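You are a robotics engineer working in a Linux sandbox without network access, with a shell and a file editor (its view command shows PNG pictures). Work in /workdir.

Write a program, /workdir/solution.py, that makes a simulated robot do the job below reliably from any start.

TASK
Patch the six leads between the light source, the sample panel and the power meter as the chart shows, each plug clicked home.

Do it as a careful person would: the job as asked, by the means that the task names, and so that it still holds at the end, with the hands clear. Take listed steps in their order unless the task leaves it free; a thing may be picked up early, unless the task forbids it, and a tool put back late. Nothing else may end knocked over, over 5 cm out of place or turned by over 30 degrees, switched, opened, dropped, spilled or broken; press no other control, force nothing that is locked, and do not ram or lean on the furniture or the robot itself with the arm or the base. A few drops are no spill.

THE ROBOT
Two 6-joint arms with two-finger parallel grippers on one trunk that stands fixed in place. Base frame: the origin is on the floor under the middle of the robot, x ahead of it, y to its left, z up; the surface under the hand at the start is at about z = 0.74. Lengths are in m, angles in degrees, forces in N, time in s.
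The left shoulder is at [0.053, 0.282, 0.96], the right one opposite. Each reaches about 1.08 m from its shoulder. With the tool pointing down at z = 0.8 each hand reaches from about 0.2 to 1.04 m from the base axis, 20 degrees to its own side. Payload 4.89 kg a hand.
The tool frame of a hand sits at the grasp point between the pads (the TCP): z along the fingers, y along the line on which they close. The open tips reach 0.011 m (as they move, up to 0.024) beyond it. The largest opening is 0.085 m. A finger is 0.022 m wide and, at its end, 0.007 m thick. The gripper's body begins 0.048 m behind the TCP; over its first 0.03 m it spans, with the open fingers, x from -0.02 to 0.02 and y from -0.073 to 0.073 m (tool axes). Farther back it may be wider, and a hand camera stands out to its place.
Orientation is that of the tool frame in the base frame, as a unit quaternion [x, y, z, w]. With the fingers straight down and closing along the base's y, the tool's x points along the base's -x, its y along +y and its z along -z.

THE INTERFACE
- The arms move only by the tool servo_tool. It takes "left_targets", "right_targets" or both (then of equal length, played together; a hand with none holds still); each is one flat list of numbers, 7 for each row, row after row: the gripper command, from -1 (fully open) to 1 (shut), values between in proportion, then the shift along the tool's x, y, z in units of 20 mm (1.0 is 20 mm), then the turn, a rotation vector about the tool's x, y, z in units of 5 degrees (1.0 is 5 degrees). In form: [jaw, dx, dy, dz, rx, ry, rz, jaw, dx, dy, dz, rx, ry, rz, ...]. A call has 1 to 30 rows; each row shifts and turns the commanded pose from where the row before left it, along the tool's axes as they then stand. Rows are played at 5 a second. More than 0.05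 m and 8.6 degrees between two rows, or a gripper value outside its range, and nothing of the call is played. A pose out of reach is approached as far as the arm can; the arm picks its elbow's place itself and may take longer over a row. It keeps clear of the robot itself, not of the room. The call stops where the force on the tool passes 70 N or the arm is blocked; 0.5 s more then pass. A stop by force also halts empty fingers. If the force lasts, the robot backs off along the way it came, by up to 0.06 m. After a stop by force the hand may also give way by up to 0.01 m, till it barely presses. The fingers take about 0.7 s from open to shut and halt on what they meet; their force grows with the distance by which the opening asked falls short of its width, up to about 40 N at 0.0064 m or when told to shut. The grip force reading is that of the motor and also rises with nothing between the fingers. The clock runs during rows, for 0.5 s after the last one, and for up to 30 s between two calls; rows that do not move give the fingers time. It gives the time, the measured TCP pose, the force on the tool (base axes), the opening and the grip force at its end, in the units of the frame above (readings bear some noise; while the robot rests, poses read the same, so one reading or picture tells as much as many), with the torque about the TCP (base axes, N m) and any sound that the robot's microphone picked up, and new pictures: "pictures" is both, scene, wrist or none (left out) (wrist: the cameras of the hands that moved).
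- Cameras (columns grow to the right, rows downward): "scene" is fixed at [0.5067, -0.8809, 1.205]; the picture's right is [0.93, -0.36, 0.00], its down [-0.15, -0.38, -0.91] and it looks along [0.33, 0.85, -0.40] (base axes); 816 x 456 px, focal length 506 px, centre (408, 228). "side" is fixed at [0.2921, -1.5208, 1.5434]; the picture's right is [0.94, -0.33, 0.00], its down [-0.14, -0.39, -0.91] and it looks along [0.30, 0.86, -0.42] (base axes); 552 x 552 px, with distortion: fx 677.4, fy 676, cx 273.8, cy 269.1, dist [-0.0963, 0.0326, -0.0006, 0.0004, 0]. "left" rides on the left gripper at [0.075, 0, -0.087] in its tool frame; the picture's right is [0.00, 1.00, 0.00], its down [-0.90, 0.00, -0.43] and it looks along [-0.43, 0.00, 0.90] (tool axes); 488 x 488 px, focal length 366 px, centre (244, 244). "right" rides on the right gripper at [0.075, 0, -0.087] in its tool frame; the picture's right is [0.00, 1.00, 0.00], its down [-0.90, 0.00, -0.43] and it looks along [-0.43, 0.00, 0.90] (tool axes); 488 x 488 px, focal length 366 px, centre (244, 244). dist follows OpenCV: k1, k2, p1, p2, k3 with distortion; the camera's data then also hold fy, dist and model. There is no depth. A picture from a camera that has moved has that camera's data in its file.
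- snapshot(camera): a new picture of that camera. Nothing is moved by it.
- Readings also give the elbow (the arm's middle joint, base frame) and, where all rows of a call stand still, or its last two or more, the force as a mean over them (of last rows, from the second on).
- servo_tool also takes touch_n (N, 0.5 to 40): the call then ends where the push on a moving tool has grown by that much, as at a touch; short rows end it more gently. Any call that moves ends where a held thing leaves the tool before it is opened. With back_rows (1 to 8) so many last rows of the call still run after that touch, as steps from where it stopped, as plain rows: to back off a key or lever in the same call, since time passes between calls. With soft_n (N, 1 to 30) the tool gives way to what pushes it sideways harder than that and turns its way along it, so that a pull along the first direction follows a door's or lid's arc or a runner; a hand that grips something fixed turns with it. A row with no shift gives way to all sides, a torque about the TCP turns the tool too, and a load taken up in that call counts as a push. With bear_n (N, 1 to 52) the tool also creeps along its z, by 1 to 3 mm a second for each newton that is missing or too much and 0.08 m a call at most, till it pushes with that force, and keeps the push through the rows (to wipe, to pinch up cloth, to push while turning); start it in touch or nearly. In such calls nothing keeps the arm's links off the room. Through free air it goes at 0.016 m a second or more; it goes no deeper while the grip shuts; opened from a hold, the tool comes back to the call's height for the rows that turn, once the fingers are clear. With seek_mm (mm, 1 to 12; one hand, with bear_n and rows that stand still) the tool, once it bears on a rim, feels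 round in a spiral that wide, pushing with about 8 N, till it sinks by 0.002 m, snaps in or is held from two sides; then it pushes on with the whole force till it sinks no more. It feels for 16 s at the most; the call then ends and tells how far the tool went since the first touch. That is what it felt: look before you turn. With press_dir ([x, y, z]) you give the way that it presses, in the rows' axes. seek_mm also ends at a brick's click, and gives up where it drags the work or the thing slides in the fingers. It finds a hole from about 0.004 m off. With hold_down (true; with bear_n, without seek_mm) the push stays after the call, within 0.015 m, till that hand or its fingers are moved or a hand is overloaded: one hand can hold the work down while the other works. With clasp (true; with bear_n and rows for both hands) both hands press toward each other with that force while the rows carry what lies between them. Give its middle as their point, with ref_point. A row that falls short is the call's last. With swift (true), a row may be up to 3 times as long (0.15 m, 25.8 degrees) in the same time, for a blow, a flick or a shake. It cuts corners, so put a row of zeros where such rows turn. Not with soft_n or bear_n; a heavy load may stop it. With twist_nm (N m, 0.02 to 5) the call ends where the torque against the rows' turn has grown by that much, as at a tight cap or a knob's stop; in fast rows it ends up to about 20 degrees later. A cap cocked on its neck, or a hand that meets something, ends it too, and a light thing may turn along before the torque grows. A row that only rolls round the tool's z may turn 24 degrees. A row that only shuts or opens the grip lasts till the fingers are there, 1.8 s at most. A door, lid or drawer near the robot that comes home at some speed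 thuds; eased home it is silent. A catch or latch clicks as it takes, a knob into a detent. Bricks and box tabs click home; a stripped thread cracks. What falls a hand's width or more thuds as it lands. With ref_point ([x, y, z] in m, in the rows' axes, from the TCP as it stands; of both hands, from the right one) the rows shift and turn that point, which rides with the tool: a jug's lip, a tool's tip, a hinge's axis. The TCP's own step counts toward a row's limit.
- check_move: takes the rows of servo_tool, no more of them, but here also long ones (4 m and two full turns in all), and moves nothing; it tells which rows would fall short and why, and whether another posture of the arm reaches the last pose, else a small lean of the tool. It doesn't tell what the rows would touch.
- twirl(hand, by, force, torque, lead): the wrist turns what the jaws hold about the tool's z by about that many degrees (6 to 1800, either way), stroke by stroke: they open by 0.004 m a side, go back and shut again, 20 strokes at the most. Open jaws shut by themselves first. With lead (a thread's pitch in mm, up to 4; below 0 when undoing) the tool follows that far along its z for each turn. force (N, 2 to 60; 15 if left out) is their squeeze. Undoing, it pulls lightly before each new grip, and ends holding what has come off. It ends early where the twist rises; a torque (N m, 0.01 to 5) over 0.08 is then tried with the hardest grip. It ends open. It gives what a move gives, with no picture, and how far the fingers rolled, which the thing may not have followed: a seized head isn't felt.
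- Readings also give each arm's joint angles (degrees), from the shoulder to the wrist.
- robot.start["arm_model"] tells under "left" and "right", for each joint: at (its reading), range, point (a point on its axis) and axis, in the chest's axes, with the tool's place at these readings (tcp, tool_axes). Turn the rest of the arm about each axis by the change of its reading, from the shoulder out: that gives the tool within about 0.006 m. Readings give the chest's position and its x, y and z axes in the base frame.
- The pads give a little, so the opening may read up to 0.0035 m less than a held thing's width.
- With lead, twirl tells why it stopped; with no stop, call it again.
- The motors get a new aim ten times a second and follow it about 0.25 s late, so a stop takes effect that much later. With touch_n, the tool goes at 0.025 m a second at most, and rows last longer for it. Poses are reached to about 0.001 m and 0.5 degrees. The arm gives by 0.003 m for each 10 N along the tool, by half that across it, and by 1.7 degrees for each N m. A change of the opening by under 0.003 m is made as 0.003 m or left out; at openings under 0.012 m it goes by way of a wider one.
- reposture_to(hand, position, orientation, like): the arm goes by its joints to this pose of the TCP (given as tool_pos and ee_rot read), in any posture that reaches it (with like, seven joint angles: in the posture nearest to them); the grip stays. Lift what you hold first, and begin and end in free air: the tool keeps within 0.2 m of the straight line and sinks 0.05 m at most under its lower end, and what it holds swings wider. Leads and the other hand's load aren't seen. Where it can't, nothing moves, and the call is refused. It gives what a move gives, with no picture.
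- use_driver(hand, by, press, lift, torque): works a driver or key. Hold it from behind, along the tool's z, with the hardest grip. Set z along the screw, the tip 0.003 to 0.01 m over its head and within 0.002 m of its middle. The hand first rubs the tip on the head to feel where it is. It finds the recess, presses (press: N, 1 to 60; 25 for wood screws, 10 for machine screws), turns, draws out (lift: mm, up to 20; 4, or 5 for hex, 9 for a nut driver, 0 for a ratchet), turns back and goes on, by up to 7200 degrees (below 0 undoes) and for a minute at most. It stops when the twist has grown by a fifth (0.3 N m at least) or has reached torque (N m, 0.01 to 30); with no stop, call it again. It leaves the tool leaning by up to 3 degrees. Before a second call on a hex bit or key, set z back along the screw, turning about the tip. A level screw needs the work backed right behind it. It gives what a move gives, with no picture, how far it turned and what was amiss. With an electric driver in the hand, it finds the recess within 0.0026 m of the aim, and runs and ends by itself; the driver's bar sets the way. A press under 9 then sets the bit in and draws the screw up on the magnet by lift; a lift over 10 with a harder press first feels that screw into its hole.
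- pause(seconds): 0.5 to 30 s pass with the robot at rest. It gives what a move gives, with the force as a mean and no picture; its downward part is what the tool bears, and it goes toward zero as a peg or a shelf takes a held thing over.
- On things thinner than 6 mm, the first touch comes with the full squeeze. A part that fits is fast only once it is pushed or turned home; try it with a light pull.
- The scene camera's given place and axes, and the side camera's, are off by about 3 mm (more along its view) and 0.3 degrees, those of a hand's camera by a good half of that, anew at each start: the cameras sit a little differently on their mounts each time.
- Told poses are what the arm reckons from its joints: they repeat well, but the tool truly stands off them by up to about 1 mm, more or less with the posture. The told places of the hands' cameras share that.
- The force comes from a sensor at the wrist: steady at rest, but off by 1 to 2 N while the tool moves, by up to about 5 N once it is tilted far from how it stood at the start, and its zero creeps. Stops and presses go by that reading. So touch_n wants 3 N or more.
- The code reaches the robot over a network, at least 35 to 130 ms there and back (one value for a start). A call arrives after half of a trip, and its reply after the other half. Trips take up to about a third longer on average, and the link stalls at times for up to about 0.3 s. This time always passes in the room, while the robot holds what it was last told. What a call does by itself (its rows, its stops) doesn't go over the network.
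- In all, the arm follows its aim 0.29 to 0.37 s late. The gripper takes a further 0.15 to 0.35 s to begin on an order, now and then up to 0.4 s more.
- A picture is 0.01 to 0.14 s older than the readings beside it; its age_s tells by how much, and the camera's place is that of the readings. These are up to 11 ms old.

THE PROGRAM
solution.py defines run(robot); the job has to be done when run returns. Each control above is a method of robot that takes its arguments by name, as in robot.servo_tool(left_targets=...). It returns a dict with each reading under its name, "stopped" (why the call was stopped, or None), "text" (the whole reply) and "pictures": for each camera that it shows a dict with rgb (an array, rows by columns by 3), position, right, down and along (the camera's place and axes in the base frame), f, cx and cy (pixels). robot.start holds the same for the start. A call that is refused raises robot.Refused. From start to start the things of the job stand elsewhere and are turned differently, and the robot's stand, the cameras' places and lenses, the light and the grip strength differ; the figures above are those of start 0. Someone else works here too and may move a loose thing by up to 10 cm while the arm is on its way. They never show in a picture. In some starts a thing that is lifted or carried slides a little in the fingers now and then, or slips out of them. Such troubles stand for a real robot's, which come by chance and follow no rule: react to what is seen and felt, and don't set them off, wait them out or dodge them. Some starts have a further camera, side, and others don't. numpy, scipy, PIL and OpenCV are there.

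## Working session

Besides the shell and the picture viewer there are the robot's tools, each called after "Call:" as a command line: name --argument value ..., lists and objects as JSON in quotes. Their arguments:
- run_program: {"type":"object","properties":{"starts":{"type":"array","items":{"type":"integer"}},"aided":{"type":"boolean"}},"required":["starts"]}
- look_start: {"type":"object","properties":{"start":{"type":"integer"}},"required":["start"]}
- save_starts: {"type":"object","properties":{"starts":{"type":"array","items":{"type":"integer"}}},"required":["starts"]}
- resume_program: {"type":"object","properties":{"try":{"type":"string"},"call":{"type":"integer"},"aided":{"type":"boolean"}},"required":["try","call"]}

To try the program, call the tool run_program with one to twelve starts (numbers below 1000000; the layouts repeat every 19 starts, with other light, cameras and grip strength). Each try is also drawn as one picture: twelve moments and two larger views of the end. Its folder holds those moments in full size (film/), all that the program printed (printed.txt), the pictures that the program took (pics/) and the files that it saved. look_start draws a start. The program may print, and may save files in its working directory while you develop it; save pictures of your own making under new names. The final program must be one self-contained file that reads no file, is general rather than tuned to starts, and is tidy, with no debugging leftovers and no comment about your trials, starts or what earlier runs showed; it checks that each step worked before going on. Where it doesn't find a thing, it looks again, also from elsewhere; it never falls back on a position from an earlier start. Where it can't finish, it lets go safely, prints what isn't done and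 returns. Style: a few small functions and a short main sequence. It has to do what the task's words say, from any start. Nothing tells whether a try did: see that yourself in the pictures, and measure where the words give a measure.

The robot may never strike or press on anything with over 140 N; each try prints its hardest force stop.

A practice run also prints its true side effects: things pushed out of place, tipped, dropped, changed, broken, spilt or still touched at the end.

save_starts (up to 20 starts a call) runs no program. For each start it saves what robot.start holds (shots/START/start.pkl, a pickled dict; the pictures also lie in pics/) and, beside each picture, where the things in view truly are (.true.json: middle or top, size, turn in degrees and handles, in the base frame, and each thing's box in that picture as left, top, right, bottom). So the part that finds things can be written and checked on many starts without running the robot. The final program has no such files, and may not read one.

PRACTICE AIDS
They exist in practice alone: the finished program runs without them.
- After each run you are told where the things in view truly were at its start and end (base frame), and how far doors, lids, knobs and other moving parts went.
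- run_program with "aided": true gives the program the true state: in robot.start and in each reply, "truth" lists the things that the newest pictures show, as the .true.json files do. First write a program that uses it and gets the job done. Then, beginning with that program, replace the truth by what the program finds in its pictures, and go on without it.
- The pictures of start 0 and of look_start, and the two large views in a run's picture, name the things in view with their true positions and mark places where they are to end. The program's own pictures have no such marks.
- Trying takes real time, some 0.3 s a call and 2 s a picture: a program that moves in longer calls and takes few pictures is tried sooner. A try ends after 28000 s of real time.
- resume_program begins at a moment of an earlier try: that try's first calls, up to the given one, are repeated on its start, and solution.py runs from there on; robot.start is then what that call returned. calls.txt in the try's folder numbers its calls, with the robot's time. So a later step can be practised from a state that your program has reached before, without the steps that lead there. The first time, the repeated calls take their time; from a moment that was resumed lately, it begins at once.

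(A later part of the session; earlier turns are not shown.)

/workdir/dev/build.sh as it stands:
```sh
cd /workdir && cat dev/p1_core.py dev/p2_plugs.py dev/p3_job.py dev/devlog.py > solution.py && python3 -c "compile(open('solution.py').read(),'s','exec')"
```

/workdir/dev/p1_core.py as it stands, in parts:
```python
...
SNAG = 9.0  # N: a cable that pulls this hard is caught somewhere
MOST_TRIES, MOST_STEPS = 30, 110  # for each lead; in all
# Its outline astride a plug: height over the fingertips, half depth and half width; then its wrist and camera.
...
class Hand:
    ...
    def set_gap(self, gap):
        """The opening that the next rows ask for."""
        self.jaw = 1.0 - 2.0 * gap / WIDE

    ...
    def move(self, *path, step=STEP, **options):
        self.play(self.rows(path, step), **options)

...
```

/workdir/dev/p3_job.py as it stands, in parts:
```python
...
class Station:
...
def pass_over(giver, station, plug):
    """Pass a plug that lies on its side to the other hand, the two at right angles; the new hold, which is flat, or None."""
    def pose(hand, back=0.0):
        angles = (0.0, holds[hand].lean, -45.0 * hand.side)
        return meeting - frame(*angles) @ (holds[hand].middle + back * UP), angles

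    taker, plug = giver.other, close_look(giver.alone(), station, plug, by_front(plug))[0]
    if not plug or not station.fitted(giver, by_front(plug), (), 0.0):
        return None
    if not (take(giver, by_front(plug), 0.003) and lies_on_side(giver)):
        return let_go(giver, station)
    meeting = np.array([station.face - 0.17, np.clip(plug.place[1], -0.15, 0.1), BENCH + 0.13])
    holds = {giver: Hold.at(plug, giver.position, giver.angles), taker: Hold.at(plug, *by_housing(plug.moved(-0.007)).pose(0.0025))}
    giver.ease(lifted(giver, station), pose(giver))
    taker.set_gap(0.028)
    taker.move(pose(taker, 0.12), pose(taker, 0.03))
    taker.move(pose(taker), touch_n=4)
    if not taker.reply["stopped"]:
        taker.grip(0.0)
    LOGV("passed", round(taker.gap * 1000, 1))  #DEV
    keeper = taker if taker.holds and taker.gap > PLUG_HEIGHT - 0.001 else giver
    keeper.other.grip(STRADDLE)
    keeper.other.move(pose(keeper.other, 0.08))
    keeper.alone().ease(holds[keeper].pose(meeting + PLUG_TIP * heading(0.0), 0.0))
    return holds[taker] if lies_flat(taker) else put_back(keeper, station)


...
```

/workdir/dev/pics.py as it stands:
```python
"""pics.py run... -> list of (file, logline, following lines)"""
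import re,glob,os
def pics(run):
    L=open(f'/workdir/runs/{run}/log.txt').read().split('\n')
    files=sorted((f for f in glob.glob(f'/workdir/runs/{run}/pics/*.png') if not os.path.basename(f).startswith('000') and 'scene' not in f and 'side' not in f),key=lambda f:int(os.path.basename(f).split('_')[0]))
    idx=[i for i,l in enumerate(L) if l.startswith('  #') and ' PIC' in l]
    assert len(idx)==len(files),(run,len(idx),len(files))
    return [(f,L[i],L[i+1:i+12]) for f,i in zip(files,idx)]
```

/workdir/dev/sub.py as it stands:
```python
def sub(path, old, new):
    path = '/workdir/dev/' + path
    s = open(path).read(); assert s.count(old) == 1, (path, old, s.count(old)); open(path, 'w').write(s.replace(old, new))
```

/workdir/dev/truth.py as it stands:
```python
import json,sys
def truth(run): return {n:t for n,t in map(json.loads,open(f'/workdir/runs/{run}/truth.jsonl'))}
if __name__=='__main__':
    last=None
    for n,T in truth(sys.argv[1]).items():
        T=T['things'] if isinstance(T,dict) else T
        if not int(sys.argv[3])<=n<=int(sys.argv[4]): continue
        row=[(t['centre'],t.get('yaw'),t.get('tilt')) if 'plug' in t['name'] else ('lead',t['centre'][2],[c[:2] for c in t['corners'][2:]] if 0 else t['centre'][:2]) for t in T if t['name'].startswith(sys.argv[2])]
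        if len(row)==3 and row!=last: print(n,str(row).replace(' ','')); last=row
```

```bash
cd /workdir; cat dev/sn.py; cat dev/sm.py; cat dev/jx.py
```

```text
"""sn.py RUN scale cols crop n n n : chosen wrist pictures"""
import sys,cv2,numpy as np
sys.path.insert(0,'/workdir/dev')
from pics import pics
run,sc,cols=sys.argv[1],float(sys.argv[2]),int(sys.argv[3]); c=[int(v) for v in sys.argv[4].split(',')] if sys.argv[4]!='-' else [0,0,488,488]
P=[(int(l.split()[0][1:]),f,nx) for f,l,nx in pics(run)]; T=[]
for want in map(int,sys.argv[5:]):
    n,f,nx=next(p for p in P if p[0]>=want)
    im=cv2.resize(cv2.imread(f)[c[1]:c[3],c[0]:c[2]],None,fx=sc,fy=sc,interpolation=cv2.INTER_AREA if sc<1 else cv2.INTER_CUBIC)[::-1,::-1].copy()
    cv2.putText(im,f'#{n} '+nx[0][:6],(2,11),0,.45,(255,255,0),1); T.append(im)
h,w=T[0].shape[:2]; M=np.zeros((-(-len(T)//cols)*h,cols*w,3),np.uint8)
for k,i in enumerate(T): M[k//cols*h:k//cols*h+h,k%cols*w:k%cols*w+w]=i
cv2.imwrite('/workdir/dev/a.png',M)
"""sm.py scale cols crop RUN:n,n,n RUN:n ... : chosen wrist pictures from several runs"""
import sys,cv2,numpy as np
sys.path.insert(0,'/workdir/dev')
from pics import pics
sc,cols=float(sys.argv[1]),int(sys.argv[2]); c=[int(v) for v in sys.argv[3].split(',')] if sys.argv[3]!='-' else [0,0,488,488]; T=[]
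for arg in sys.argv[4:]:
    run,ns=arg.split(':')
    P=[(int(l.split()[0][1:]),f,nx) for f,l,nx in pics(run)]
    for want in map(int,ns.split(',')):
        n,f,nx=next(p for p in P if p[0]>=want)
        im=cv2.resize(cv2.imread(f)[c[1]:c[3],c[0]:c[2]],None,fx=sc,fy=sc,interpolation=cv2.INTER_AREA if sc<1 else cv2.INTER_CUBIC)[::-1,::-1].copy()
        cv2.putText(im,f'{run[9:]}#{n} '+nx[0][:6],(2,11),0,.45,(255,255,0),1); T.append(im)
h,w=T[0].shape[:2]; M=np.zeros((-(-len(T)//cols)*h,cols*w,3),np.uint8)
for k,i in enumerate(T): M[k//cols*h:k//cols*h+h,k%cols*w:k%cols*w+w]=i
cv2.imwrite('/workdir/dev/a.png',M)
"""jx.py [-a] RUN... : the jobs that were not plain"""
import sys,re,numpy as np
args=sys.argv[1:]; every='-a' in args; args=[a for a in args if a!='-a']
for run in args:
    L=open(f'/workdir/runs/{run}/log.txt').read().split('\n'); jobs=[]; n=0; t=0; miss=None
    for i,l in enumerate(L):
        if l.startswith('  #'):
            n=int(l.split()[0][1:]); t=l.split()[1]
            if jobs and "'touch_n': 9.0" in l and 'TOUCH' in l:
                jobs[-1].append(f"tug#{n}({np.linalg.norm(np.array(re.search(r'f=.(.*?)]',l)[1].split(),float)):.0f})")
            if jobs and 'passed its limit' in l: jobs[-1].append(f"FORCE#{n}("+re.search(r'limit at (\d+)',l)[1]+")")
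            if jobs and 'left the tool' in l: jobs[-1].append(f"LOST#{n}")
            if jobs and 'thud' in l: jobs[-1].append("thud")
            continue
        w=l.split()
        if not w: continue
        if w[0]=='survey':
            left=12-sum('OK' in j or any(x.startswith('pushed') and 'snap' in x for x in j) for j in jobs)
            if len(w)-1!=left and jobs: jobs[-1].append(f"[seen {len(w)-1}/{left}]")
        elif w[0]=='JOB': jobs.append([f"#{n} {w[1]} {''.join(w[2:-3])} {w[-3][0]}"]); plan=(float(w[-2]),float(w[-1]))
        elif not jobs: continue
        elif w[0]=='close':
            if len(w)==1: jobs[-1].append('NOTSEEN')
            else:
                v=w[1].strip('()').split(','); jobs[-1].append(f"({float(v[0]):.2f},{float(v[1]):.2f},{float(v[2]):.0f}"+(f" s{v[3]}" if float(v[3])<0.6 else '')+(' X' if v[4]=='True' else '')+')')
        elif w[0]=='grasp':
            a,r=float(w[1]),float(w[2])
            if a or r: jobs[-1].append({0:'housing',-0.024:'boot',0.031:'nose'}.get(a,f'cable{a*-1000:.0f}')+(f'/{r:.0f}' if r else ''))
        elif w[0]=='slide': w[1]=='None' and jobs[-1].append('NOSPOT')
        elif w[0]=='touch': float(w[1])>=5 and jobs[-1].append('land'+w[1])
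        elif w[0]=='gap': (not 14.1<float(w[1])<14.67) and jobs[-1].append('g'+w[1])
        elif w[0]=='hold':
            f,b=float(w[-3]),float(w[-1])
            if f>0.05 or b>0.3: jobs[-1].append(f'hold!f{f:.2f}b{b:.2f}')
        elif w[0]=='fed': (not 3<float(w[1])<8) and jobs[-1].append('fed'+w[1])
        elif w[0]=='pushed': jobs[-1].append('OK' if 'snap' in l else 'push'+w[-1])
        elif w[0]=='inspect': min(map(float,w[-2:]))<0.8 and jobs[-1].append(l)
        elif w[0] in('snag','interrupted'): jobs[-1].append(w[0].upper())
        elif w[0] in('back','draw'): jobs[-1].append(w[0])
        else: jobs[-1].append(l[:40])
    print(f"== {run}: {len(jobs)} jobs, {t}, {open(f'/workdir/runs/{run}/printed.txt').read().strip()[-120:]}")
    for j in jobs:
        rest=[x for x in j[2:] if x not in('OK','relay','back','draw','g0') and not re.fullmatch(r'(boot|housing|nose)(/-?\d+)?|g(7\.[5-9]|8\.[0-6]|11\.[3-8]|14\.[6-9]|15\.[0-3])',x)]
        if every or rest or len(j)<3 or 'X' in j[1] or ' s' in j[1] or not j[1].startswith('('): print(' ',' '.join(j))
```

```bash
cd /workdir; python3 dev/sn.py 022_start68 0.75 4 - 253 254 270 299 300 339 340 367 387 388 401 436
```

```text
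(no output)
```

View /workdir/dev/a.png

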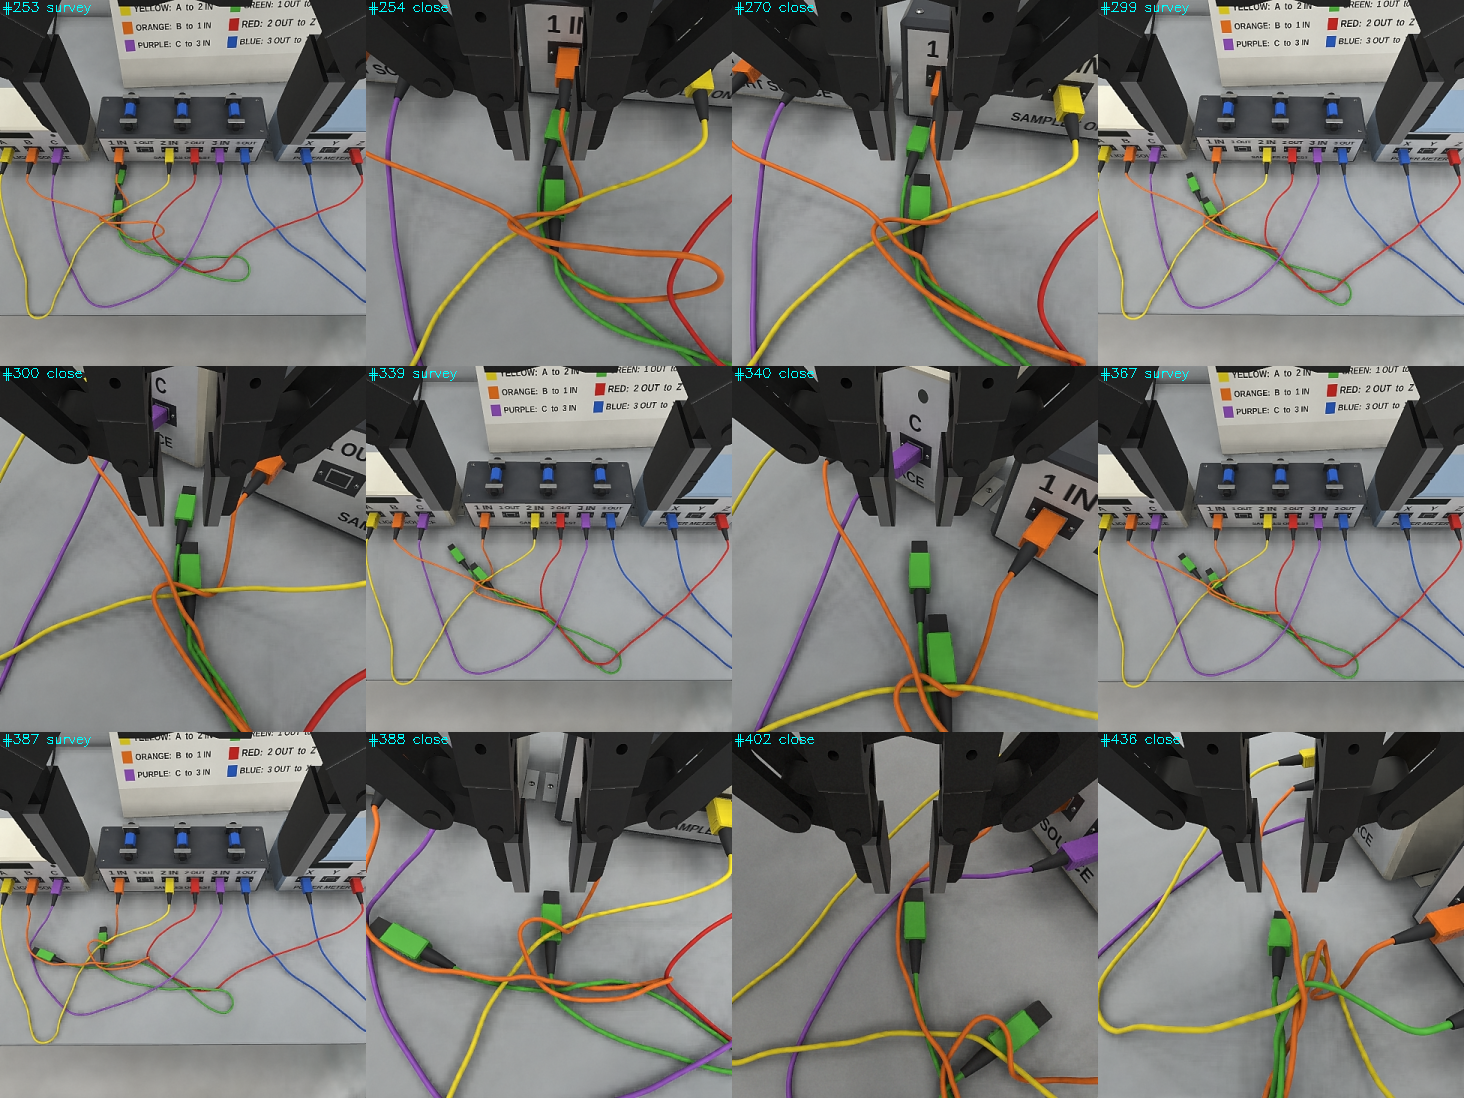

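```bash
cd /workdir/dev; python3 - <<'E'
from sub import sub
sub('p1_core.py','MOST_TRIES, MOST_STEPS = 30, 110','MOST_TRIES, MOST_STEPS = 45, 130')
sub('p3_job.py','taker.set_gap(0.028)','taker.set_gap(0.036)')
sub('p3_job.py','taker.move(pose(taker), touch_n=4)','taker.move(pose(taker), touch_n=6)')
E
cd ..; sh dev/build.sh
```

```text
(no output)
```

Call:
run_program --starts '[69,70,71,72,73,74,75,76,77,78,79,80]' --aided true

```text
start 69: the program ran to its end; ended at 824 s after 306 calls; force stops 0; side effects: none; picture: runs/023_start69/film.png
truly, at the start (base frame, m): yellow test lead middle [0.625, 0.041, 0.692]; yellow test plug middle [0.688, -0.123, 0.745], turned -162.0 degrees; yellow test plug middle [0.694, -0.051, 0.745], turned -147.0 degrees; orange test lead middle [0.864, -0.422, 0.742]; orange test plug middle [0.846, -0.226, 0.745], turned 1.0 degrees; orange test plug middle [0.879, -0.29, 0.745], turned 1.0 degrees; purple test lead middle [0.833, 0.047, 0.742]; purple test plug middle [0.75, -0.132, 0.745], turned 159.0 degrees; purple test plug middle [0.803, -0.082, 0.745], turned 159.0 degrees; green test lead middle [0.7, -0.434, 0.742]; green test plug middle [0.757, -0.244, 0.745], turned -22.0 degrees; green test plug middle [0.764, -0.315, 0.745], turned -22.0 degrees; red test lead middle [0.697, 0.195, 0.742]; red test plug middle [0.777, 0.012, 0.745], turned -153.0 degrees; red test plug middle [0.775, 0.084, 0.745], turned -152.0 degrees; blue test lead middle [0.644, -0.45, 0.738]
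truly, at the end (base frame, m): yellow test lead middle [0.743, 0.018, 0.753]; yellow test plug middle [0.886, -0.128, 0.786], turned -90.0 degrees; yellow test plug middle [0.886, 0.156, 0.786], turned -90.0 degrees; orange test lead middle [0.809, -0.069, 0.761]; orange test plug middle [0.886, 0.112, 0.786], turned -89.0 degrees; orange test plug middle [0.885, -0.041, 0.786], turned -88.0 degrees; purple test lead middle [0.745, -0.053, 0.755]; purple test plug middle [0.885, -0.216, 0.785], turned -90.0 degrees; purple test plug middle [0.885, 0.068, 0.786], turned -90.0 degrees; green test lead middle [0.8, -0.294, 0.756]; green test plug middle [0.885, -0.412, 0.786], turned -90.0 degrees; green test plug middle [0.886, -0.084, 0.786], turned -90.0 degrees; red test lead middle [0.805, -0.247, 0.766]; red test plug middle [0.885, -0.172, 0.786], turned -90.0 degrees; red test plug middle [0.886, -0.456, 0.786], turned -91.0 degrees; blue test lead middle [0.753, -0.379, 0.754]
All six leads are patched.

start 70: the program ran to its end; ended at 940 s after 359 calls; force stops 0; side effects: none; picture: runs/023_start70/film.png
truly, at the start (base frame, m): yellow test lead middle [0.662, 0.134, 0.742]; yellow test plug middle [0.679, -0.067, 0.745], turned -171.0 degrees; yellow test plug middle [0.701, 0.002, 0.745], turned -171.0 degrees; orange test lead middle [0.777, -0.369, 0.742]; orange test plug middle [0.854, -0.188, 0.745], turned -27.0 degrees; orange test plug middle [0.854, -0.259, 0.745], turned -27.0 degrees; purple test lead middle [0.805, 0.166, 0.743]; purple test plug middle [0.86, -0.025, 0.745], turned -159.0 degrees; purple test plug middle [0.866, 0.05, 0.745], turned -163.0 degrees; green test lead middle [0.763, -0.354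, 0.743]; green test plug middle [0.72, -0.156, 0.745], turned 9.0 degrees; green test plug middle [0.757, -0.227, 0.745], turned -6.0 degrees; red test lead middle [0.788, 0.226, 0.742]; red test plug middle [0.759, 0.025, 0.745], turned -179.0 degrees; red test plug middle [0.795, 0.096, 0.745], turned 178.0 degrees; blue test lead middle [0.682, -0.403, 0.742]
truly, at the end (base frame, m): yellow test lead middle [0.738, 0.021, 0.753]; yellow test plug middle [0.886, -0.128, 0.786], turned -90.0 degrees; yellow test plug middle [0.886, 0.156, 0.786], turned -90.0 degrees; orange test lead middle [0.832, -0.064, 0.769]; orange test plug middle [0.886, -0.04, 0.786], turned -90.0 degrees; orange test plug middle [0.885, 0.111, 0.786], turned -88.0 degrees; purple test lead middle [0.797, -0.045, 0.756]; purple test plug middle [0.885, -0.216, 0.786], turned -91.0 degrees; purple test plug middle [0.885, 0.067, 0.786], turned -89.0 degrees; green test lead middle [0.799, -0.268, 0.757]; green test plug middle [0.886, -0.084, 0.786], turned -90.0 degrees; green test plug middle [0.885, -0.412, 0.786], turned -90.0 degrees; red test lead middle [0.771, -0.254, 0.758]; red test plug middle [0.885, -0.456, 0.786], turned -90.0 degrees; red test plug middle [0.885, -0.172, 0.786], turned -90.0 degrees; blue test lead middle [0.747, -0.381, 0.754]
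All six leads are patched.

start 71: the program ran to its end; ended at 751 s after 280 calls; force stops 0; side effects: none; picture: runs/023_start71/film.png
truly, at the start (base frame, m): yellow test lead middle [0.786, 0.049, 0.743]; yellow test plug middle [0.702, -0.121, 0.745], turned 145.0 degrees; yellow test plug middle [0.765, -0.085, 0.745], turned 145.0 degrees; orange test lead middle [0.815, -0.407, 0.742]; orange test plug middle [0.774, -0.214, 0.745], turned 8.0 degrees; orange test plug middle [0.814, -0.274, 0.745], turned 8.0 degrees; purple test lead middle [0.783, 0.259, 0.742]; purple test plug middle [0.772, 0.062, 0.745], turned -179.0 degrees; purple test plug middle [0.803, 0.127, 0.745], turned -179.0 degrees; green test lead middle [0.671, -0.431, 0.742]; green test plug middle [0.709, -0.241, 0.745], turned -4.0 degrees; green test plug middle [0.723, -0.302, 0.745], turned -16.0 degrees; red test lead middle [0.676, 0.17, 0.742]; red test plug middle [0.67, -0.03, 0.745], turned -177.0 degrees; red test plug middle [0.699, 0.037, 0.745], turned -177.0 degrees; blue test lead middle [0.637, -0.382, 0.742]
truly, at the end (base frame, m): yellow test lead middle [0.748, 0.043, 0.767]; yellow test plug middle [0.836, -0.078, 0.786], turned -90.0 degrees; yellow test plug middle [0.836, 0.205, 0.786], turned -90.0 degrees; orange test lead middle [0.718, 0.033, 0.755]; orange test plug middle [0.835, 0.161, 0.786], turned -89.0 degrees; orange test plug middle [0.836, 0.01, 0.786], turned -91.0 degrees; purple test lead middle [0.695, -0.012, 0.754]; purple test plug middle [0.835, -0.166, 0.786], turned -90.0 degrees; purple test plug middle [0.836, 0.117, 0.786], turned -90.0 degrees; green test lead middle [0.71, -0.215, 0.757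]; green test plug middle [0.836, -0.034, 0.786], turned -90.0 degrees; green test plug middle [0.835, -0.362, 0.786], turned -90.0 degrees; red test lead middle [0.704, -0.221, 0.756]; red test plug middle [0.835, -0.406, 0.786], turned -90.0 degrees; red test plug middle [0.836, -0.122, 0.786], turned -90.0 degrees; blue test lead middle [0.713, -0.196, 0.763]
All six leads are patched.

start 72: the program ran to its end; ended at 762 s after 280 calls; force stops 0; side effects: none; picture: runs/023_start72/film.png
truly, at the start (base frame, m): yellow test lead middle [0.62, 0.287, 0.742]; yellow test plug middle [0.654, 0.088, 0.745], turned -166.0 degrees; yellow test plug middle [0.669, 0.159, 0.745], turned -166.0 degrees; orange test lead middle [0.794, -0.244, 0.742]; orange test plug middle [0.765, -0.056, 0.745], turned 17.0 degrees; orange test plug middle [0.815, -0.109, 0.745], turned 17.0 degrees; purple test lead middle [0.789, 0.308, 0.742]; purple test plug middle [0.797, 0.111, 0.745], turned -174.0 degrees; purple test plug middle [0.821, 0.179, 0.745], turned -174.0 degrees; green test lead middle [0.608, -0.229, 0.739]; green test plug middle [0.686, -0.046, 0.745], turned -27.0 degrees; green test plug middle [0.685, -0.118, 0.745], turned -27.0 degrees; red test lead middle [0.704, 0.231, 0.742]; red test plug middle [0.699, 0.032, 0.745], turned -177.0 degrees; red test plug middle [0.728, 0.098, 0.745], turned -177.0 degrees; blue test lead middle [0.604, -0.394, 0.741]
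truly, at the end (base frame, m): yellow test lead middle [0.686, 0.118, 0.756]; yellow test plug middle [0.835, -0.028, 0.786], turned -90.0 degrees; yellow test plug middle [0.836, 0.256, 0.786], turned -90.0 degrees; orange test lead middle [0.705, 0.064, 0.754]; orange test plug middle [0.835, 0.211, 0.786], turned -88.0 degrees; orange test plug middle [0.836, 0.06, 0.786], turned -90.0 degrees; purple test lead middle [0.699, 0.057, 0.753]; purple test plug middle [0.835, -0.116, 0.786], turned -90.0 degrees; purple test plug middle [0.836, 0.167, 0.786], turned -90.0 degrees; green test lead middle [0.7, -0.163, 0.756]; green test plug middle [0.836, 0.016, 0.786], turned -90.0 degrees; green test plug middle [0.835, -0.312, 0.786], turned -90.0 degrees; red test lead middle [0.712, -0.16, 0.759]; red test plug middle [0.835, -0.356, 0.786], turned -90.0 degrees; red test plug middle [0.835, -0.072, 0.786], turned -90.0 degrees; blue test lead middle [0.694, -0.277, 0.754]
All six leads are patched.

start 73: the program ran to its end; ended at 829 s after 330 calls; force stops 0; side effects: none; picture: runs/023_start73/film.png
truly, at the start (base frame, m): yellow test lead middle [0.624, 0.165, 0.686]; yellow test plug middle [0.686, 0.007, 0.745], turned -162.0 degrees; yellow test plug middle [0.69, 0.079, 0.746], turned -145.0 degrees; orange test lead middle [0.84, -0.332, 0.742]; orange test plug middle [0.783, -0.151, 0.745], turned 27.0 degrees; orange test plug middle [0.841, -0.194, 0.745], turned 27.0 degrees; purple test lead middle [0.786, 0.183, 0.743]; purple test plug middle [0.828, -0.011, 0.745], turned -167.0 degrees; purple test plug middle [0.841, 0.065, 0.745], turned -170.0 degrees; green test lead middle [0.703, -0.432, 0.742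]; green test plug middle [0.77, -0.244, 0.745], turned -24.0 degrees; green test plug middle [0.773, -0.317, 0.745], turned -24.0 degrees; red test lead middle [0.786, 0.151, 0.743]; red test plug middle [0.743, -0.045, 0.745], turned 173.0 degrees; red test plug middle [0.786, 0.017, 0.745], turned 168.0 degrees; blue test lead middle [0.615, -0.353, 0.662]
truly, at the end (base frame, m): yellow test lead middle [0.741, 0.035, 0.753]; yellow test plug middle [0.885, -0.128, 0.786], turned -91.0 degrees; yellow test plug middle [0.886, 0.156, 0.786], turned -90.0 degrees; orange test lead middle [0.789, -0.057, 0.764]; orange test plug middle [0.886, 0.111, 0.786], turned -90.0 degrees; orange test plug middle [0.886, -0.04, 0.786], turned -90.0 degrees; purple test lead middle [0.749, -0.048, 0.756]; purple test plug middle [0.885, -0.216, 0.786], turned -90.0 degrees; purple test plug middle [0.886, 0.067, 0.786], turned -90.0 degrees; green test lead middle [0.748, -0.261, 0.754]; green test plug middle [0.885, -0.084, 0.786], turned -90.0 degrees; green test plug middle [0.885, -0.412, 0.786], turned -90.0 degrees; red test lead middle [0.797, -0.236, 0.768]; red test plug middle [0.885, -0.172, 0.786], turned -90.0 degrees; red test plug middle [0.885, -0.455, 0.786], turned -92.0 degrees; blue test lead middle [0.728, -0.34, 0.753]
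All six leads are patched.

start 74: the program ran to its end; ended at 699 s after 262 calls; force stops 0; side effects: none; picture: runs/023_start74/film.png
truly, at the start (base frame, m): yellow test lead middle [0.679, 0.129, 0.742]; yellow test plug middle [0.679, -0.072, 0.745], turned -176.0 degrees; yellow test plug middle [0.707, -0.005, 0.745], turned -176.0 degrees; orange test lead middle [0.847, -0.418, 0.742]; orange test plug middle [0.839, -0.229, 0.745], turned 12.0 degrees; orange test plug middle [0.884, -0.286, 0.745], turned 12.0 degrees; purple test lead middle [0.762, 0.036, 0.745]; purple test plug middle [0.845, -0.137, 0.745], turned -150.0 degrees; purple test plug middle [0.84, -0.064, 0.745], turned -150.0 degrees; green test lead middle [0.717, -0.524, 0.742]; green test plug middle [0.775, -0.333, 0.745], turned -21.0 degrees; green test plug middle [0.781, -0.405, 0.745], turned -21.0 degrees; red test lead middle [0.802, 0.088, 0.742]; red test plug middle [0.736, -0.1, 0.745], turned 165.0 degrees; red test plug middle [0.784, -0.046, 0.745], turned 165.0 degrees; blue test lead middle [0.684, -0.459, 0.743]
truly, at the end (base frame, m): yellow test lead middle [0.738, 0.024, 0.756]; yellow test plug middle [0.885, -0.128, 0.786], turned -90.0 degrees; yellow test plug middle [0.886, 0.155, 0.786], turned -90.0 degrees; orange test lead middle [0.755, -0.037, 0.757]; orange test plug middle [0.886, 0.111, 0.786], turned -90.0 degrees; orange test plug middle [0.886, -0.04, 0.786], turned -90.0 degrees; purple test lead middle [0.749, -0.048, 0.754]; purple test plug middle [0.885, -0.216, 0.786], turned -90.0 degrees; purple test plug middle [0.886, 0.067, 0.786], turned -90.0 degrees; green test lead middle [0.747, -0.267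, 0.757]; green test plug middle [0.886, -0.084, 0.786], turned -90.0 degrees; green test plug middle [0.885, -0.412, 0.786], turned -90.0 degrees; red test lead middle [0.776, -0.244, 0.761]; red test plug middle [0.885, -0.456, 0.786], turned -90.0 degrees; red test plug middle [0.885, -0.172, 0.786], turned -90.0 degrees; blue test lead middle [0.725, -0.324, 0.753]
All six leads are patched.

start 75: the program ran to its end; ended at 846 s after 311 calls; force stops 0; side effects: none; picture: runs/023_start75/film.png
truly, at the start (base frame, m): yellow test lead middle [0.661, 0.264, 0.742]; yellow test plug middle [0.679, 0.063, 0.745], turned -171.0 degrees; yellow test plug middle [0.7, 0.133, 0.745], turned -171.0 degrees; orange test lead middle [0.811, -0.394, 0.742]; orange test plug middle [0.825, -0.198, 0.745], turned -8.0 degrees; orange test plug middle [0.847, -0.266, 0.745], turned -8.0 degrees; purple test lead middle [0.83, 0.263, 0.742]; purple test plug middle [0.84, 0.066, 0.745], turned -173.0 degrees; purple test plug middle [0.864, 0.135, 0.745], turned -173.0 degrees; green test lead middle [0.77, -0.354, 0.742]; green test plug middle [0.744, -0.155, 0.745], turned 5.0 degrees; green test plug middle [0.781, -0.222, 0.745], turned -6.0 degrees; red test lead middle [0.75, 0.166, 0.742]; red test plug middle [0.733, -0.032, 0.745], turned -171.0 degrees; red test plug middle [0.754, 0.037, 0.745], turned -171.0 degrees; blue test lead middle [0.678, -0.408, 0.742]
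truly, at the end (base frame, m): yellow test lead middle [0.736, 0.067, 0.754]; yellow test plug middle [0.886, -0.078, 0.786], turned -90.0 degrees; yellow test plug middle [0.886, 0.205, 0.786], turned -90.0 degrees; orange test lead middle [0.787, -0.01, 0.757]; orange test plug middle [0.886, 0.161, 0.786], turned -89.0 degrees; orange test plug middle [0.886, 0.01, 0.786], turned -90.0 degrees; purple test lead middle [0.754, 0.008, 0.753]; purple test plug middle [0.885, -0.166, 0.786], turned -90.0 degrees; purple test plug middle [0.886, 0.117, 0.786], turned -90.0 degrees; green test lead middle [0.804, -0.22, 0.758]; green test plug middle [0.885, -0.362, 0.786], turned -90.0 degrees; green test plug middle [0.885, -0.034, 0.785], turned -90.0 degrees; red test lead middle [0.784, -0.188, 0.765]; red test plug middle [0.885, -0.406, 0.786], turned -90.0 degrees; red test plug middle [0.886, -0.122, 0.786], turned -90.0 degrees; blue test lead middle [0.75, -0.336, 0.757]
All six leads are patched.

start 76: the program ran to its end; ended at 1343 s after 539 calls; force stops 0; side effects: none; picture: runs/023_start76/film.png
truly, at the start (base frame, m): yellow test lead middle [0.669, 0.237, 0.742]; yellow test plug middle [0.682, 0.036, 0.745], turned -172.0 degrees; yellow test plug middle [0.705, 0.105, 0.745], turned -172.0 degrees; orange test lead middle [0.804, -0.302, 0.743]; orange test plug middle [0.814, -0.108, 0.745], turned -8.0 degrees; orange test plug middle [0.837, -0.177, 0.745], turned -8.0 degrees; purple test lead middle [0.878, 0.256, 0.742]; purple test plug middle [0.831, 0.064, 0.745], turned 170.0 degrees; purple test plug middle [0.874, 0.123, 0.745], turned 170.0 degrees; green test lead middle [0.789, -0.448,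 0.742]; green test plug middle [0.751, -0.252, 0.745], turned 7.0 degrees; green test plug middle [0.791, -0.313, 0.745], turned 7.0 degrees; red test lead middle [0.76, 0.072, 0.742]; red test plug middle [0.69, -0.115, 0.745], turned 164.0 degrees; red test plug middle [0.739, -0.061, 0.745], turned 164.0 degrees; blue test lead middle [0.672, -0.422, 0.742]
truly, at the end (base frame, m): yellow test lead middle [0.739, 0.078, 0.755]; yellow test plug middle [0.886, -0.078, 0.786], turned -90.0 degrees; yellow test plug middle [0.886, 0.205, 0.786], turned -90.0 degrees; orange test lead middle [0.759, 0.012, 0.756]; orange test plug middle [0.886, 0.162, 0.786], turned -90.0 degrees; orange test plug middle [0.886, 0.01, 0.786], turned -90.0 degrees; purple test lead middle [0.845, 0.061, 0.779]; purple test plug middle [0.885, -0.166, 0.786], turned -91.0 degrees; purple test plug middle [0.886, 0.117, 0.786], turned -90.0 degrees; green test lead middle [0.756, -0.212, 0.756]; green test plug middle [0.886, -0.034, 0.786], turned -90.0 degrees; green test plug middle [0.885, -0.362, 0.786], turned -90.0 degrees; red test lead middle [0.752, -0.219, 0.755]; red test plug middle [0.885, -0.406, 0.786], turned -91.0 degrees; red test plug middle [0.885, -0.122, 0.786], turned -90.0 degrees; blue test lead middle [0.735, -0.257, 0.76]
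All six leads are patched.

start 77: the program ran to its end; ended at 654 s after 255 calls; force stops 0; side effects: none; picture: runs/023_start77/film.png
truly, at the start (base frame, m): yellow test lead middle [0.677, 0.296, 0.742]; yellow test plug middle [0.627, 0.096, 0.745], turned 172.0 degrees; yellow test plug middle [0.672, 0.165, 0.745], turned 173.0 degrees; orange test lead middle [0.705, -0.241, 0.744]; orange test plug middle [0.781, -0.069, 0.745], turned -28.0 degrees; orange test plug middle [0.779, -0.141, 0.745], turned -28.0 degrees; purple test lead middle [0.796, 0.255, 0.742]; purple test plug middle [0.782, 0.058, 0.745], turned 180.0 degrees; purple test plug middle [0.814, 0.123, 0.745], turned 180.0 degrees; green test lead middle [0.729, -0.324, 0.742]; green test plug middle [0.672, -0.133, 0.745], turned 12.0 degrees; green test plug middle [0.717, -0.19, 0.745], turned 12.0 degrees; red test lead middle [0.69, 0.232, 0.743]; red test plug middle [0.702, 0.039, 0.745], turned -171.0 degrees; red test plug middle [0.726, 0.095, 0.745], turned -172.0 degrees; blue test lead middle [0.69, -0.427, 0.742]
truly, at the end (base frame, m): yellow test lead middle [0.746, 0.047, 0.764]; yellow test plug middle [0.836, -0.029, 0.786], turned -90.0 degrees; yellow test plug middle [0.836, 0.255, 0.786], turned -90.0 degrees; orange test lead middle [0.733, 0.059, 0.759]; orange test plug middle [0.836, 0.211, 0.786], turned -90.0 degrees; orange test plug middle [0.835, 0.061, 0.786], turned -92.0 degrees; purple test lead middle [0.703, 0.018, 0.752]; purple test plug middle [0.835, -0.117, 0.786], turned -89.0 degrees; purple test plug middle [0.836, 0.167, 0.786], turned -90.0 degrees; green test lead middle [0.7, -0.161, 0.756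]; green test plug middle [0.836, 0.016, 0.786], turned -90.0 degrees; green test plug middle [0.835, -0.312, 0.786], turned -90.0 degrees; red test lead middle [0.766, -0.124, 0.773]; red test plug middle [0.835, -0.356, 0.786], turned -90.0 degrees; red test plug middle [0.835, -0.072, 0.786], turned -90.0 degrees; blue test lead middle [0.695, -0.28, 0.752]
All six leads are patched.

start 78: the program ran to its end; ended at 751 s after 279 calls; force stops 0; side effects: none; picture: runs/023_start78/film.png
truly, at the start (base frame, m): yellow test lead middle [0.661, 0.162, 0.742]; yellow test plug middle [0.623, -0.035, 0.745], turned 173.0 degrees; yellow test plug middle [0.663, 0.025, 0.745], turned 173.0 degrees; orange test lead middle [0.774, -0.401, 0.742]; orange test plug middle [0.821, -0.212, 0.745], turned -35.0 degrees; orange test plug middle [0.811, -0.283, 0.745], turned -35.0 degrees; purple test lead middle [0.77, 0.08, 0.742]; purple test plug middle [0.732, -0.114, 0.745], turned 174.0 degrees; purple test plug middle [0.771, -0.053, 0.745], turned 174.0 degrees; green test lead middle [0.667, -0.464, 0.742]; green test plug middle [0.711, -0.27, 0.745], turned -17.0 degrees; green test plug middle [0.723, -0.341, 0.745], turned -17.0 degrees; red test lead middle [0.732, 0.24, 0.742]; red test plug middle [0.718, 0.041, 0.745], turned -180.0 degrees; red test plug middle [0.75, 0.106, 0.745], turned -180.0 degrees; blue test lead middle [0.629, -0.382, 0.742]
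truly, at the end (base frame, m): yellow test lead middle [0.688, 0.08, 0.754]; yellow test plug middle [0.835, -0.078, 0.786], turned -90.0 degrees; yellow test plug middle [0.836, 0.205, 0.786], turned -90.0 degrees; orange test lead middle [0.72, 0.007, 0.751]; orange test plug middle [0.836, 0.161, 0.786], turned -90.0 degrees; orange test plug middle [0.836, 0.01, 0.786], turned -90.0 degrees; purple test lead middle [0.79, -0.01, 0.762]; purple test plug middle [0.836, -0.166, 0.786], turned -90.0 degrees; purple test plug middle [0.836, 0.117, 0.786], turned -90.0 degrees; green test lead middle [0.699, -0.219, 0.755]; green test plug middle [0.836, -0.034, 0.786], turned -90.0 degrees; green test plug middle [0.835, -0.362, 0.786], turned -90.0 degrees; red test lead middle [0.69, -0.247, 0.755]; red test plug middle [0.835, -0.406, 0.786], turned -90.0 degrees; red test plug middle [0.835, -0.122, 0.786], turned -90.0 degrees; blue test lead middle [0.681, -0.303, 0.754]
All six leads are patched.

start 79: the program ran to its end; ended at 868 s after 330 calls; force stops 0; side effects: none; picture: runs/023_start79/film.png
truly, at the start (base frame, m): yellow test lead middle [0.565, 0.093, 0.662]; yellow test plug middle [0.627, -0.044, 0.745], turned -159.0 degrees; yellow test plug middle [0.627, 0.031, 0.746], turned -137.0 degrees; orange test lead middle [0.763, -0.52, 0.742]; orange test plug middle [0.794, -0.325, 0.745], turned -13.0 degrees; orange test plug middle [0.81, -0.396, 0.745], turned -13.0 degrees; purple test lead middle [0.769, 0.085, 0.742]; purple test plug middle [0.772, -0.112, 0.745], turned -165.0 degrees; purple test plug middle [0.786, -0.041, 0.745], turned -165.0 degrees; green test lead middle [0.699, -0.424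, 0.742]; green test plug middle [0.712, -0.225, 0.745], turned -19.0 degrees; green test plug middle [0.721, -0.297, 0.745], turned -19.0 degrees; red test lead middle [0.724, 0.116, 0.742]; red test plug middle [0.703, -0.082, 0.745], turned 178.0 degrees; red test plug middle [0.737, -0.019, 0.745], turned 178.0 degrees; blue test lead middle [0.607, -0.465, 0.741]
truly, at the end (base frame, m): yellow test lead middle [0.691, 0.022, 0.755]; yellow test plug middle [0.834, -0.128, 0.786], turned -91.0 degrees; yellow test plug middle [0.836, 0.155, 0.786], turned -90.0 degrees; orange test lead middle [0.757, -0.021, 0.769]; orange test plug middle [0.836, -0.04, 0.786], turned -90.0 degrees; orange test plug middle [0.835, 0.111, 0.786], turned -89.0 degrees; purple test lead middle [0.785, -0.014, 0.763]; purple test plug middle [0.835, -0.216, 0.786], turned -91.0 degrees; purple test plug middle [0.836, 0.068, 0.786], turned -90.0 degrees; green test lead middle [0.708, -0.25, 0.756]; green test plug middle [0.836, -0.084, 0.786], turned -90.0 degrees; green test plug middle [0.835, -0.412, 0.786], turned -90.0 degrees; red test lead middle [0.728, -0.248, 0.762]; red test plug middle [0.835, -0.456, 0.786], turned -91.0 degrees; red test plug middle [0.835, -0.172, 0.786], turned -90.0 degrees; blue test lead middle [0.686, -0.361, 0.751]
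All six leads are patched.

start 80: the program ran to its end; ended at 957 s after 357 calls; force stops 0; side effects: none; picture: runs/023_start80/film.png
truly, at the start (base frame, m): yellow test lead middle [0.688, 0.266, 0.742]; yellow test plug middle [0.67, 0.065, 0.745], turned 179.0 degrees; yellow test plug middle [0.703, 0.129, 0.745], turned 179.0 degrees; orange test lead middle [0.834, -0.287, 0.745]; orange test plug middle [0.85, -0.094, 0.745], turned -7.0 degrees; orange test plug middle [0.874, -0.162, 0.745], turned -7.0 degrees; purple test lead middle [0.84, 0.154, 0.742]; purple test plug middle [0.793, -0.028, 0.745], turned 155.0 degrees; purple test plug middle [0.85, 0.017, 0.745], turned 155.0 degrees; green test lead middle [0.86, -0.446, 0.742]; green test plug middle [0.83, -0.249, 0.745], turned 5.0 degrees; green test plug middle [0.867, -0.311, 0.745], turned 5.0 degrees; red test lead middle [0.746, 0.258, 0.742]; red test plug middle [0.744, 0.059, 0.745], turned -177.0 degrees; red test plug middle [0.772, 0.126, 0.745], turned -177.0 degrees; blue test lead middle [0.628, -0.36, 0.702]
truly, at the end (base frame, m): yellow test lead middle [0.785, -0.011, 0.758]; yellow test plug middle [0.885, -0.078, 0.786], turned -90.0 degrees; yellow test plug middle [0.886, 0.206, 0.786], turned -90.0 degrees; orange test lead middle [0.847, -0.039, 0.791]; orange test plug middle [0.885, 0.009, 0.786], turned -88.0 degrees; orange test plug middle [0.885, 0.161, 0.786], turned -88.0 degrees; purple test lead middle [0.811, -0.057, 0.771]; purple test plug middle [0.885, -0.166, 0.786], turned -90.0 degrees; purple test plug middle [0.886, 0.117, 0.786], turned -90.0 degrees; green test lead middle [0.75, -0.211, 0.753]; green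 test plug middle [0.886, -0.034, 0.786], turned -90.0 degrees; green test plug middle [0.885, -0.362, 0.786], turned -90.0 degrees; red test lead middle [0.82, -0.246, 0.779]; red test plug middle [0.885, -0.123, 0.786], turned -88.0 degrees; red test plug middle [0.885, -0.406, 0.786], turned -91.0 degrees; blue test lead middle [0.757, -0.201, 0.757]
All six leads are patched.
```

```bash
cd /workdir; python3 dev/jx.py 023_start69 023_start70 023_start71 023_start72 023_start73 023_start74 023_start75 023_start76 023_start77 023_start78 023_start79 023_start80 | cut -c1-170
```

```text
== 023_start69: 20 jobs, t=824.0, All six leads are patched.
  #133 green Y r (0.76,-0.32,68 X) nose g11.5
  #143 green Y r (0.79,-0.28,67 X) nose g11.5
  #185 red 2OUT r (0.78,0.08,-62) draw hold!f0.07b0.00
  #220 red 2OUT r (0.74,-0.04,-112) fed0.4 sought 7.4 OK
  #237 purple C r (0.80,-0.08,-111 X) boot/-3 g8.5
  #264 purple 3IN r (0.75,-0.10,-93 X) boot g0.0
  #274 purple 3IN r (0.75,-0.10,-92 X) nose g11.5
== 023_start70: 24 jobs, t=939.5, All six leads are patched.
  #133 orange 1IN r (0.83,-0.16,34 X) boot land5.9
  #140 orange 1IN r (0.83,-0.15,36 X) nose/-12 g12.1
  #150 orange 1IN r (0.82,-0.05,52 s0.59 X) boot g0.0
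  #265 orange 1IN r (0.82,-0.04,62 s0.53 X) boot g0.0 [seen 2/3]
  #277 red 2OUT r (0.79,-0.01,-106) g14.8 draw tug#284(5) tug#285(8) SNAG
  #327 orange 1IN r (0.83,-0.04,73) nose/-6 g12.1
== 023_start71: 17 jobs, t=750.9, All six leads are patched.
  #36 purple C l (0.80,0.13,-88) nose/12 g12.4
  #199 red Z r (0.70,-0.04,-80) draw OK [seen 2/3]
== 023_start72: 17 jobs, t=761.9, All six leads are patched.
  #163 yellow 2IN l (0.64,0.09,-86 X) boot g5.9
  #224 red 2OUT l (0.73,0.08,-87 X) boot g2.0
== 023_start73: 21 jobs, t=829.0, All six leads are patched.
  #142 orange B r (0.74,-0.18,113 X) boot g8.4
  #233 red 2OUT r (0.78,0.02,-92) draw hold!f0.26b0.00
  #268 red 2OUT r (0.74,-0.05,-116 X) boot g8.4
  #278 red 2OUT r (0.76,-0.01,-109 X) boot g7.9
== 023_start74: 16 jobs, t=698.4, All six leads are patched.
  #54 orange B r (0.84,-0.23,102 X) boot/9 g8.4
  #230 green 1OUT r (0.77,-0.33,70 X) boot g8.4
== 023_start75: 19 jobs, t=845.9, All six leads are patched.
  #87 orange B l (0.77,-0.06,77) draw push11.8 OK
  #240 green 1OUT r (0.73,-0.09,110) g14.7 draw fed1.4 sought 6.7 push8.1 push10.8 push14.0 press home [seen 2/3]
  #271 red 2OUT r (0.75,0.04,-80) OK [seen 1/2]
== 023_start76: 42 jobs, t=1343.0, All six leads are patched.
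  #242 green Y r (0.79,-0.31,97 X) nose g11.5
  #270 green 1OUT r (0.75,-0.25,90) back draw tug#280(6) tug#281(7) tug#282(9) tug#283(9) tug#284(8) tug#285(9) SNAG
  #293 green 1OUT r (0.75,-0.22,88) g18.0
  #312 green 1OUT r (0.76,-0.20,86 X) boot g8.0
  #322 green 1OUT r (0.79,-0.25,84) g18.0
  #341 green 1OUT r (0.81,-0.25,82) g18.0
  #360 green 1OUT r (0.83,-0.25,81) g18.0
  #379 green 1OUT r (0.81,-0.25,80) nose/-6 g13.5
  #389 green 1OUT r (0.79,-0.25,80) nose g13.5
  #399 green 1OUT r (0.77,-0.24,80) g18.0
  #418 green 1OUT r (0.79,-0.25,80) g18.0
  #437 green 1OUT r (0.81,-0.25,78) g18.0
  #456 green 1OUT r (0.83,-0.25,78) g18.0
  #475 green 1OUT r (0.81,-0.25,77) nose/-6 g13.5
  #485 green 1OUT r (0.79,-0.25,78) nose g13.5
  #495 green 1OUT r (0.77,-0.25,79) nose g13.5
  #505 green 1OUT r (0.79,-0.25,78) cable46 g1.5
== 023_start77: 15 jobs, t=654.1, All six leads are patched.
  #70 orange B r (0.78,-0.07,59) nose/-9 g12.0
  #133 blue X r (0.69,-0.26,98) fed1.8 sought 6.7 OK
  #201 red 2OUT l (0.73,0.10,-82) land5.2 draw OK
  #220 red Z r (0.75,-0.03,-83 s0.51 X) nose g11.5
== 023_start78: 17 jobs, t=750.9, All six leads are patched.
  #171 green Y r (0.72,-0.33,64 X) nose g11.6
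  #199 green 1OUT r (0.71,-0.27,65 X) boot g8.4
== 023_start79: 26 jobs, t=868.4, All six leads are patched.
  #111 purple 3IN r (0.77,-0.11,-74) back tug#117(6) tug#118(7) tug#119(7) tug#120(8) tug#121(8) tug#122(8) SNAG tug#123(4)
  #131 purple 3IN r NOTSEEN
  #133 purple 3IN r (0.77,-0.19,-69 s0.40) boot g7.6
  #159 orange 1IN r (0.76,-0.28,29 X) nose NOSPOT
  #161 orange 1IN r (0.76,-0.28,29 X) nose NOSPOT
  #195 orange 1IN r (0.76,-0.28,29) land6.7
  #202 orange 1IN r (0.77,-0.29,29) land6.4
  #209 orange 1IN r (0.77,-0.29,27) cable91 NOSPOT
  #211 orange 1IN r (0.77,-0.29,27) cable106 g0.7
  #271 green Y r (0.70,-0.26,76 X) boot land6.3
== 023_start80: 23 jobs, t=956.4, All six leads are patched.
  #212 red Z r (0.79,0.04,-74) draw tug#222(5) tug#223(7) tug#224(7) tug#225(8) tug#226(11) SNAG INTERRUPTED
  #252 red Z l (0.77,0.00,4 X) boot/-3 g8.5
  #312 blue X r (0.74,-0.02,-48 s0.47 X) nose g11.6
  #322 blue X r (0.72,-0.08,-49 X) boot g8.5
  #332 blue X r (0.72,-0.01,-39) draw tug#341(1) OK
```

```bash
cd /workdir; python3 dev/sn.py 023_start76 0.75 4 - 270 271 294 323 380 419 505 515; python3 dev/jx.py -a 023_start76 | tail -26 | cut -c1-120; python3 dev/truth.py 023_start76 green 290 330
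```

```text
  #252 green Y r (0.80,-0.27,96) draw OK
  #270 green 1OUT r (0.75,-0.25,90) back draw tug#280(6) tug#281(7) tug#282(9) tug#283(9) tug#284(8) tug#285(9) SNAG
  #293 green 1OUT r (0.75,-0.22,88) g18.0
  #302 green 1OUT r (0.75,-0.22,88) boot g8.5
  #312 green 1OUT r (0.76,-0.20,86 X) boot g8.0
  #322 green 1OUT r (0.79,-0.25,84) g18.0
  #331 green 1OUT r (0.79,-0.25,84) boot g8.5
  #341 green 1OUT r (0.81,-0.25,82) g18.0
  #350 green 1OUT r (0.81,-0.25,82) boot g8.5
  #360 green 1OUT r (0.83,-0.25,81) g18.0
  #369 green 1OUT r (0.83,-0.25,81) boot g8.5
  #379 green 1OUT r (0.81,-0.25,80) nose/-6 g13.5
  #389 green 1OUT r (0.79,-0.25,80) nose g13.5
  #399 green 1OUT r (0.77,-0.24,80) g18.0
  #408 green 1OUT r (0.77,-0.24,80) boot g8.5
  #418 green 1OUT r (0.79,-0.25,80) g18.0
  #427 green 1OUT r (0.79,-0.25,79) boot g8.0
  #437 green 1OUT r (0.81,-0.25,78) g18.0
  #446 green 1OUT r (0.81,-0.25,78) boot g8.5
  #456 green 1OUT r (0.83,-0.25,78) g18.0
  #465 green 1OUT r (0.83,-0.25,78) boot g8.5
  #475 green 1OUT r (0.81,-0.25,77) nose/-6 g13.5
  #485 green 1OUT r (0.79,-0.25,78) nose g13.5
  #495 green 1OUT r (0.77,-0.25,79) nose g13.5
  #505 green 1OUT r (0.79,-0.25,78) cable46 g1.5
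  #515 green 1OUT r (0.74,-0.28,62) draw OK
293 [('lead',0.749,[0.722,-0.354]),([0.754,-0.222,0.749],-2.0,90),([0.885,-0.362,0.786],-90.0,90)]
312 [('lead',0.749,[0.725,-0.351]),([0.758,-0.202,0.749],-4.0,90),([0.885,-0.362,0.786],-90.0,90)]
322 [('lead',0.749,[0.731,-0.359]),([0.788,-0.251,0.749],-6.0,90),([0.885,-0.362,0.786],-90.0,90)]
```

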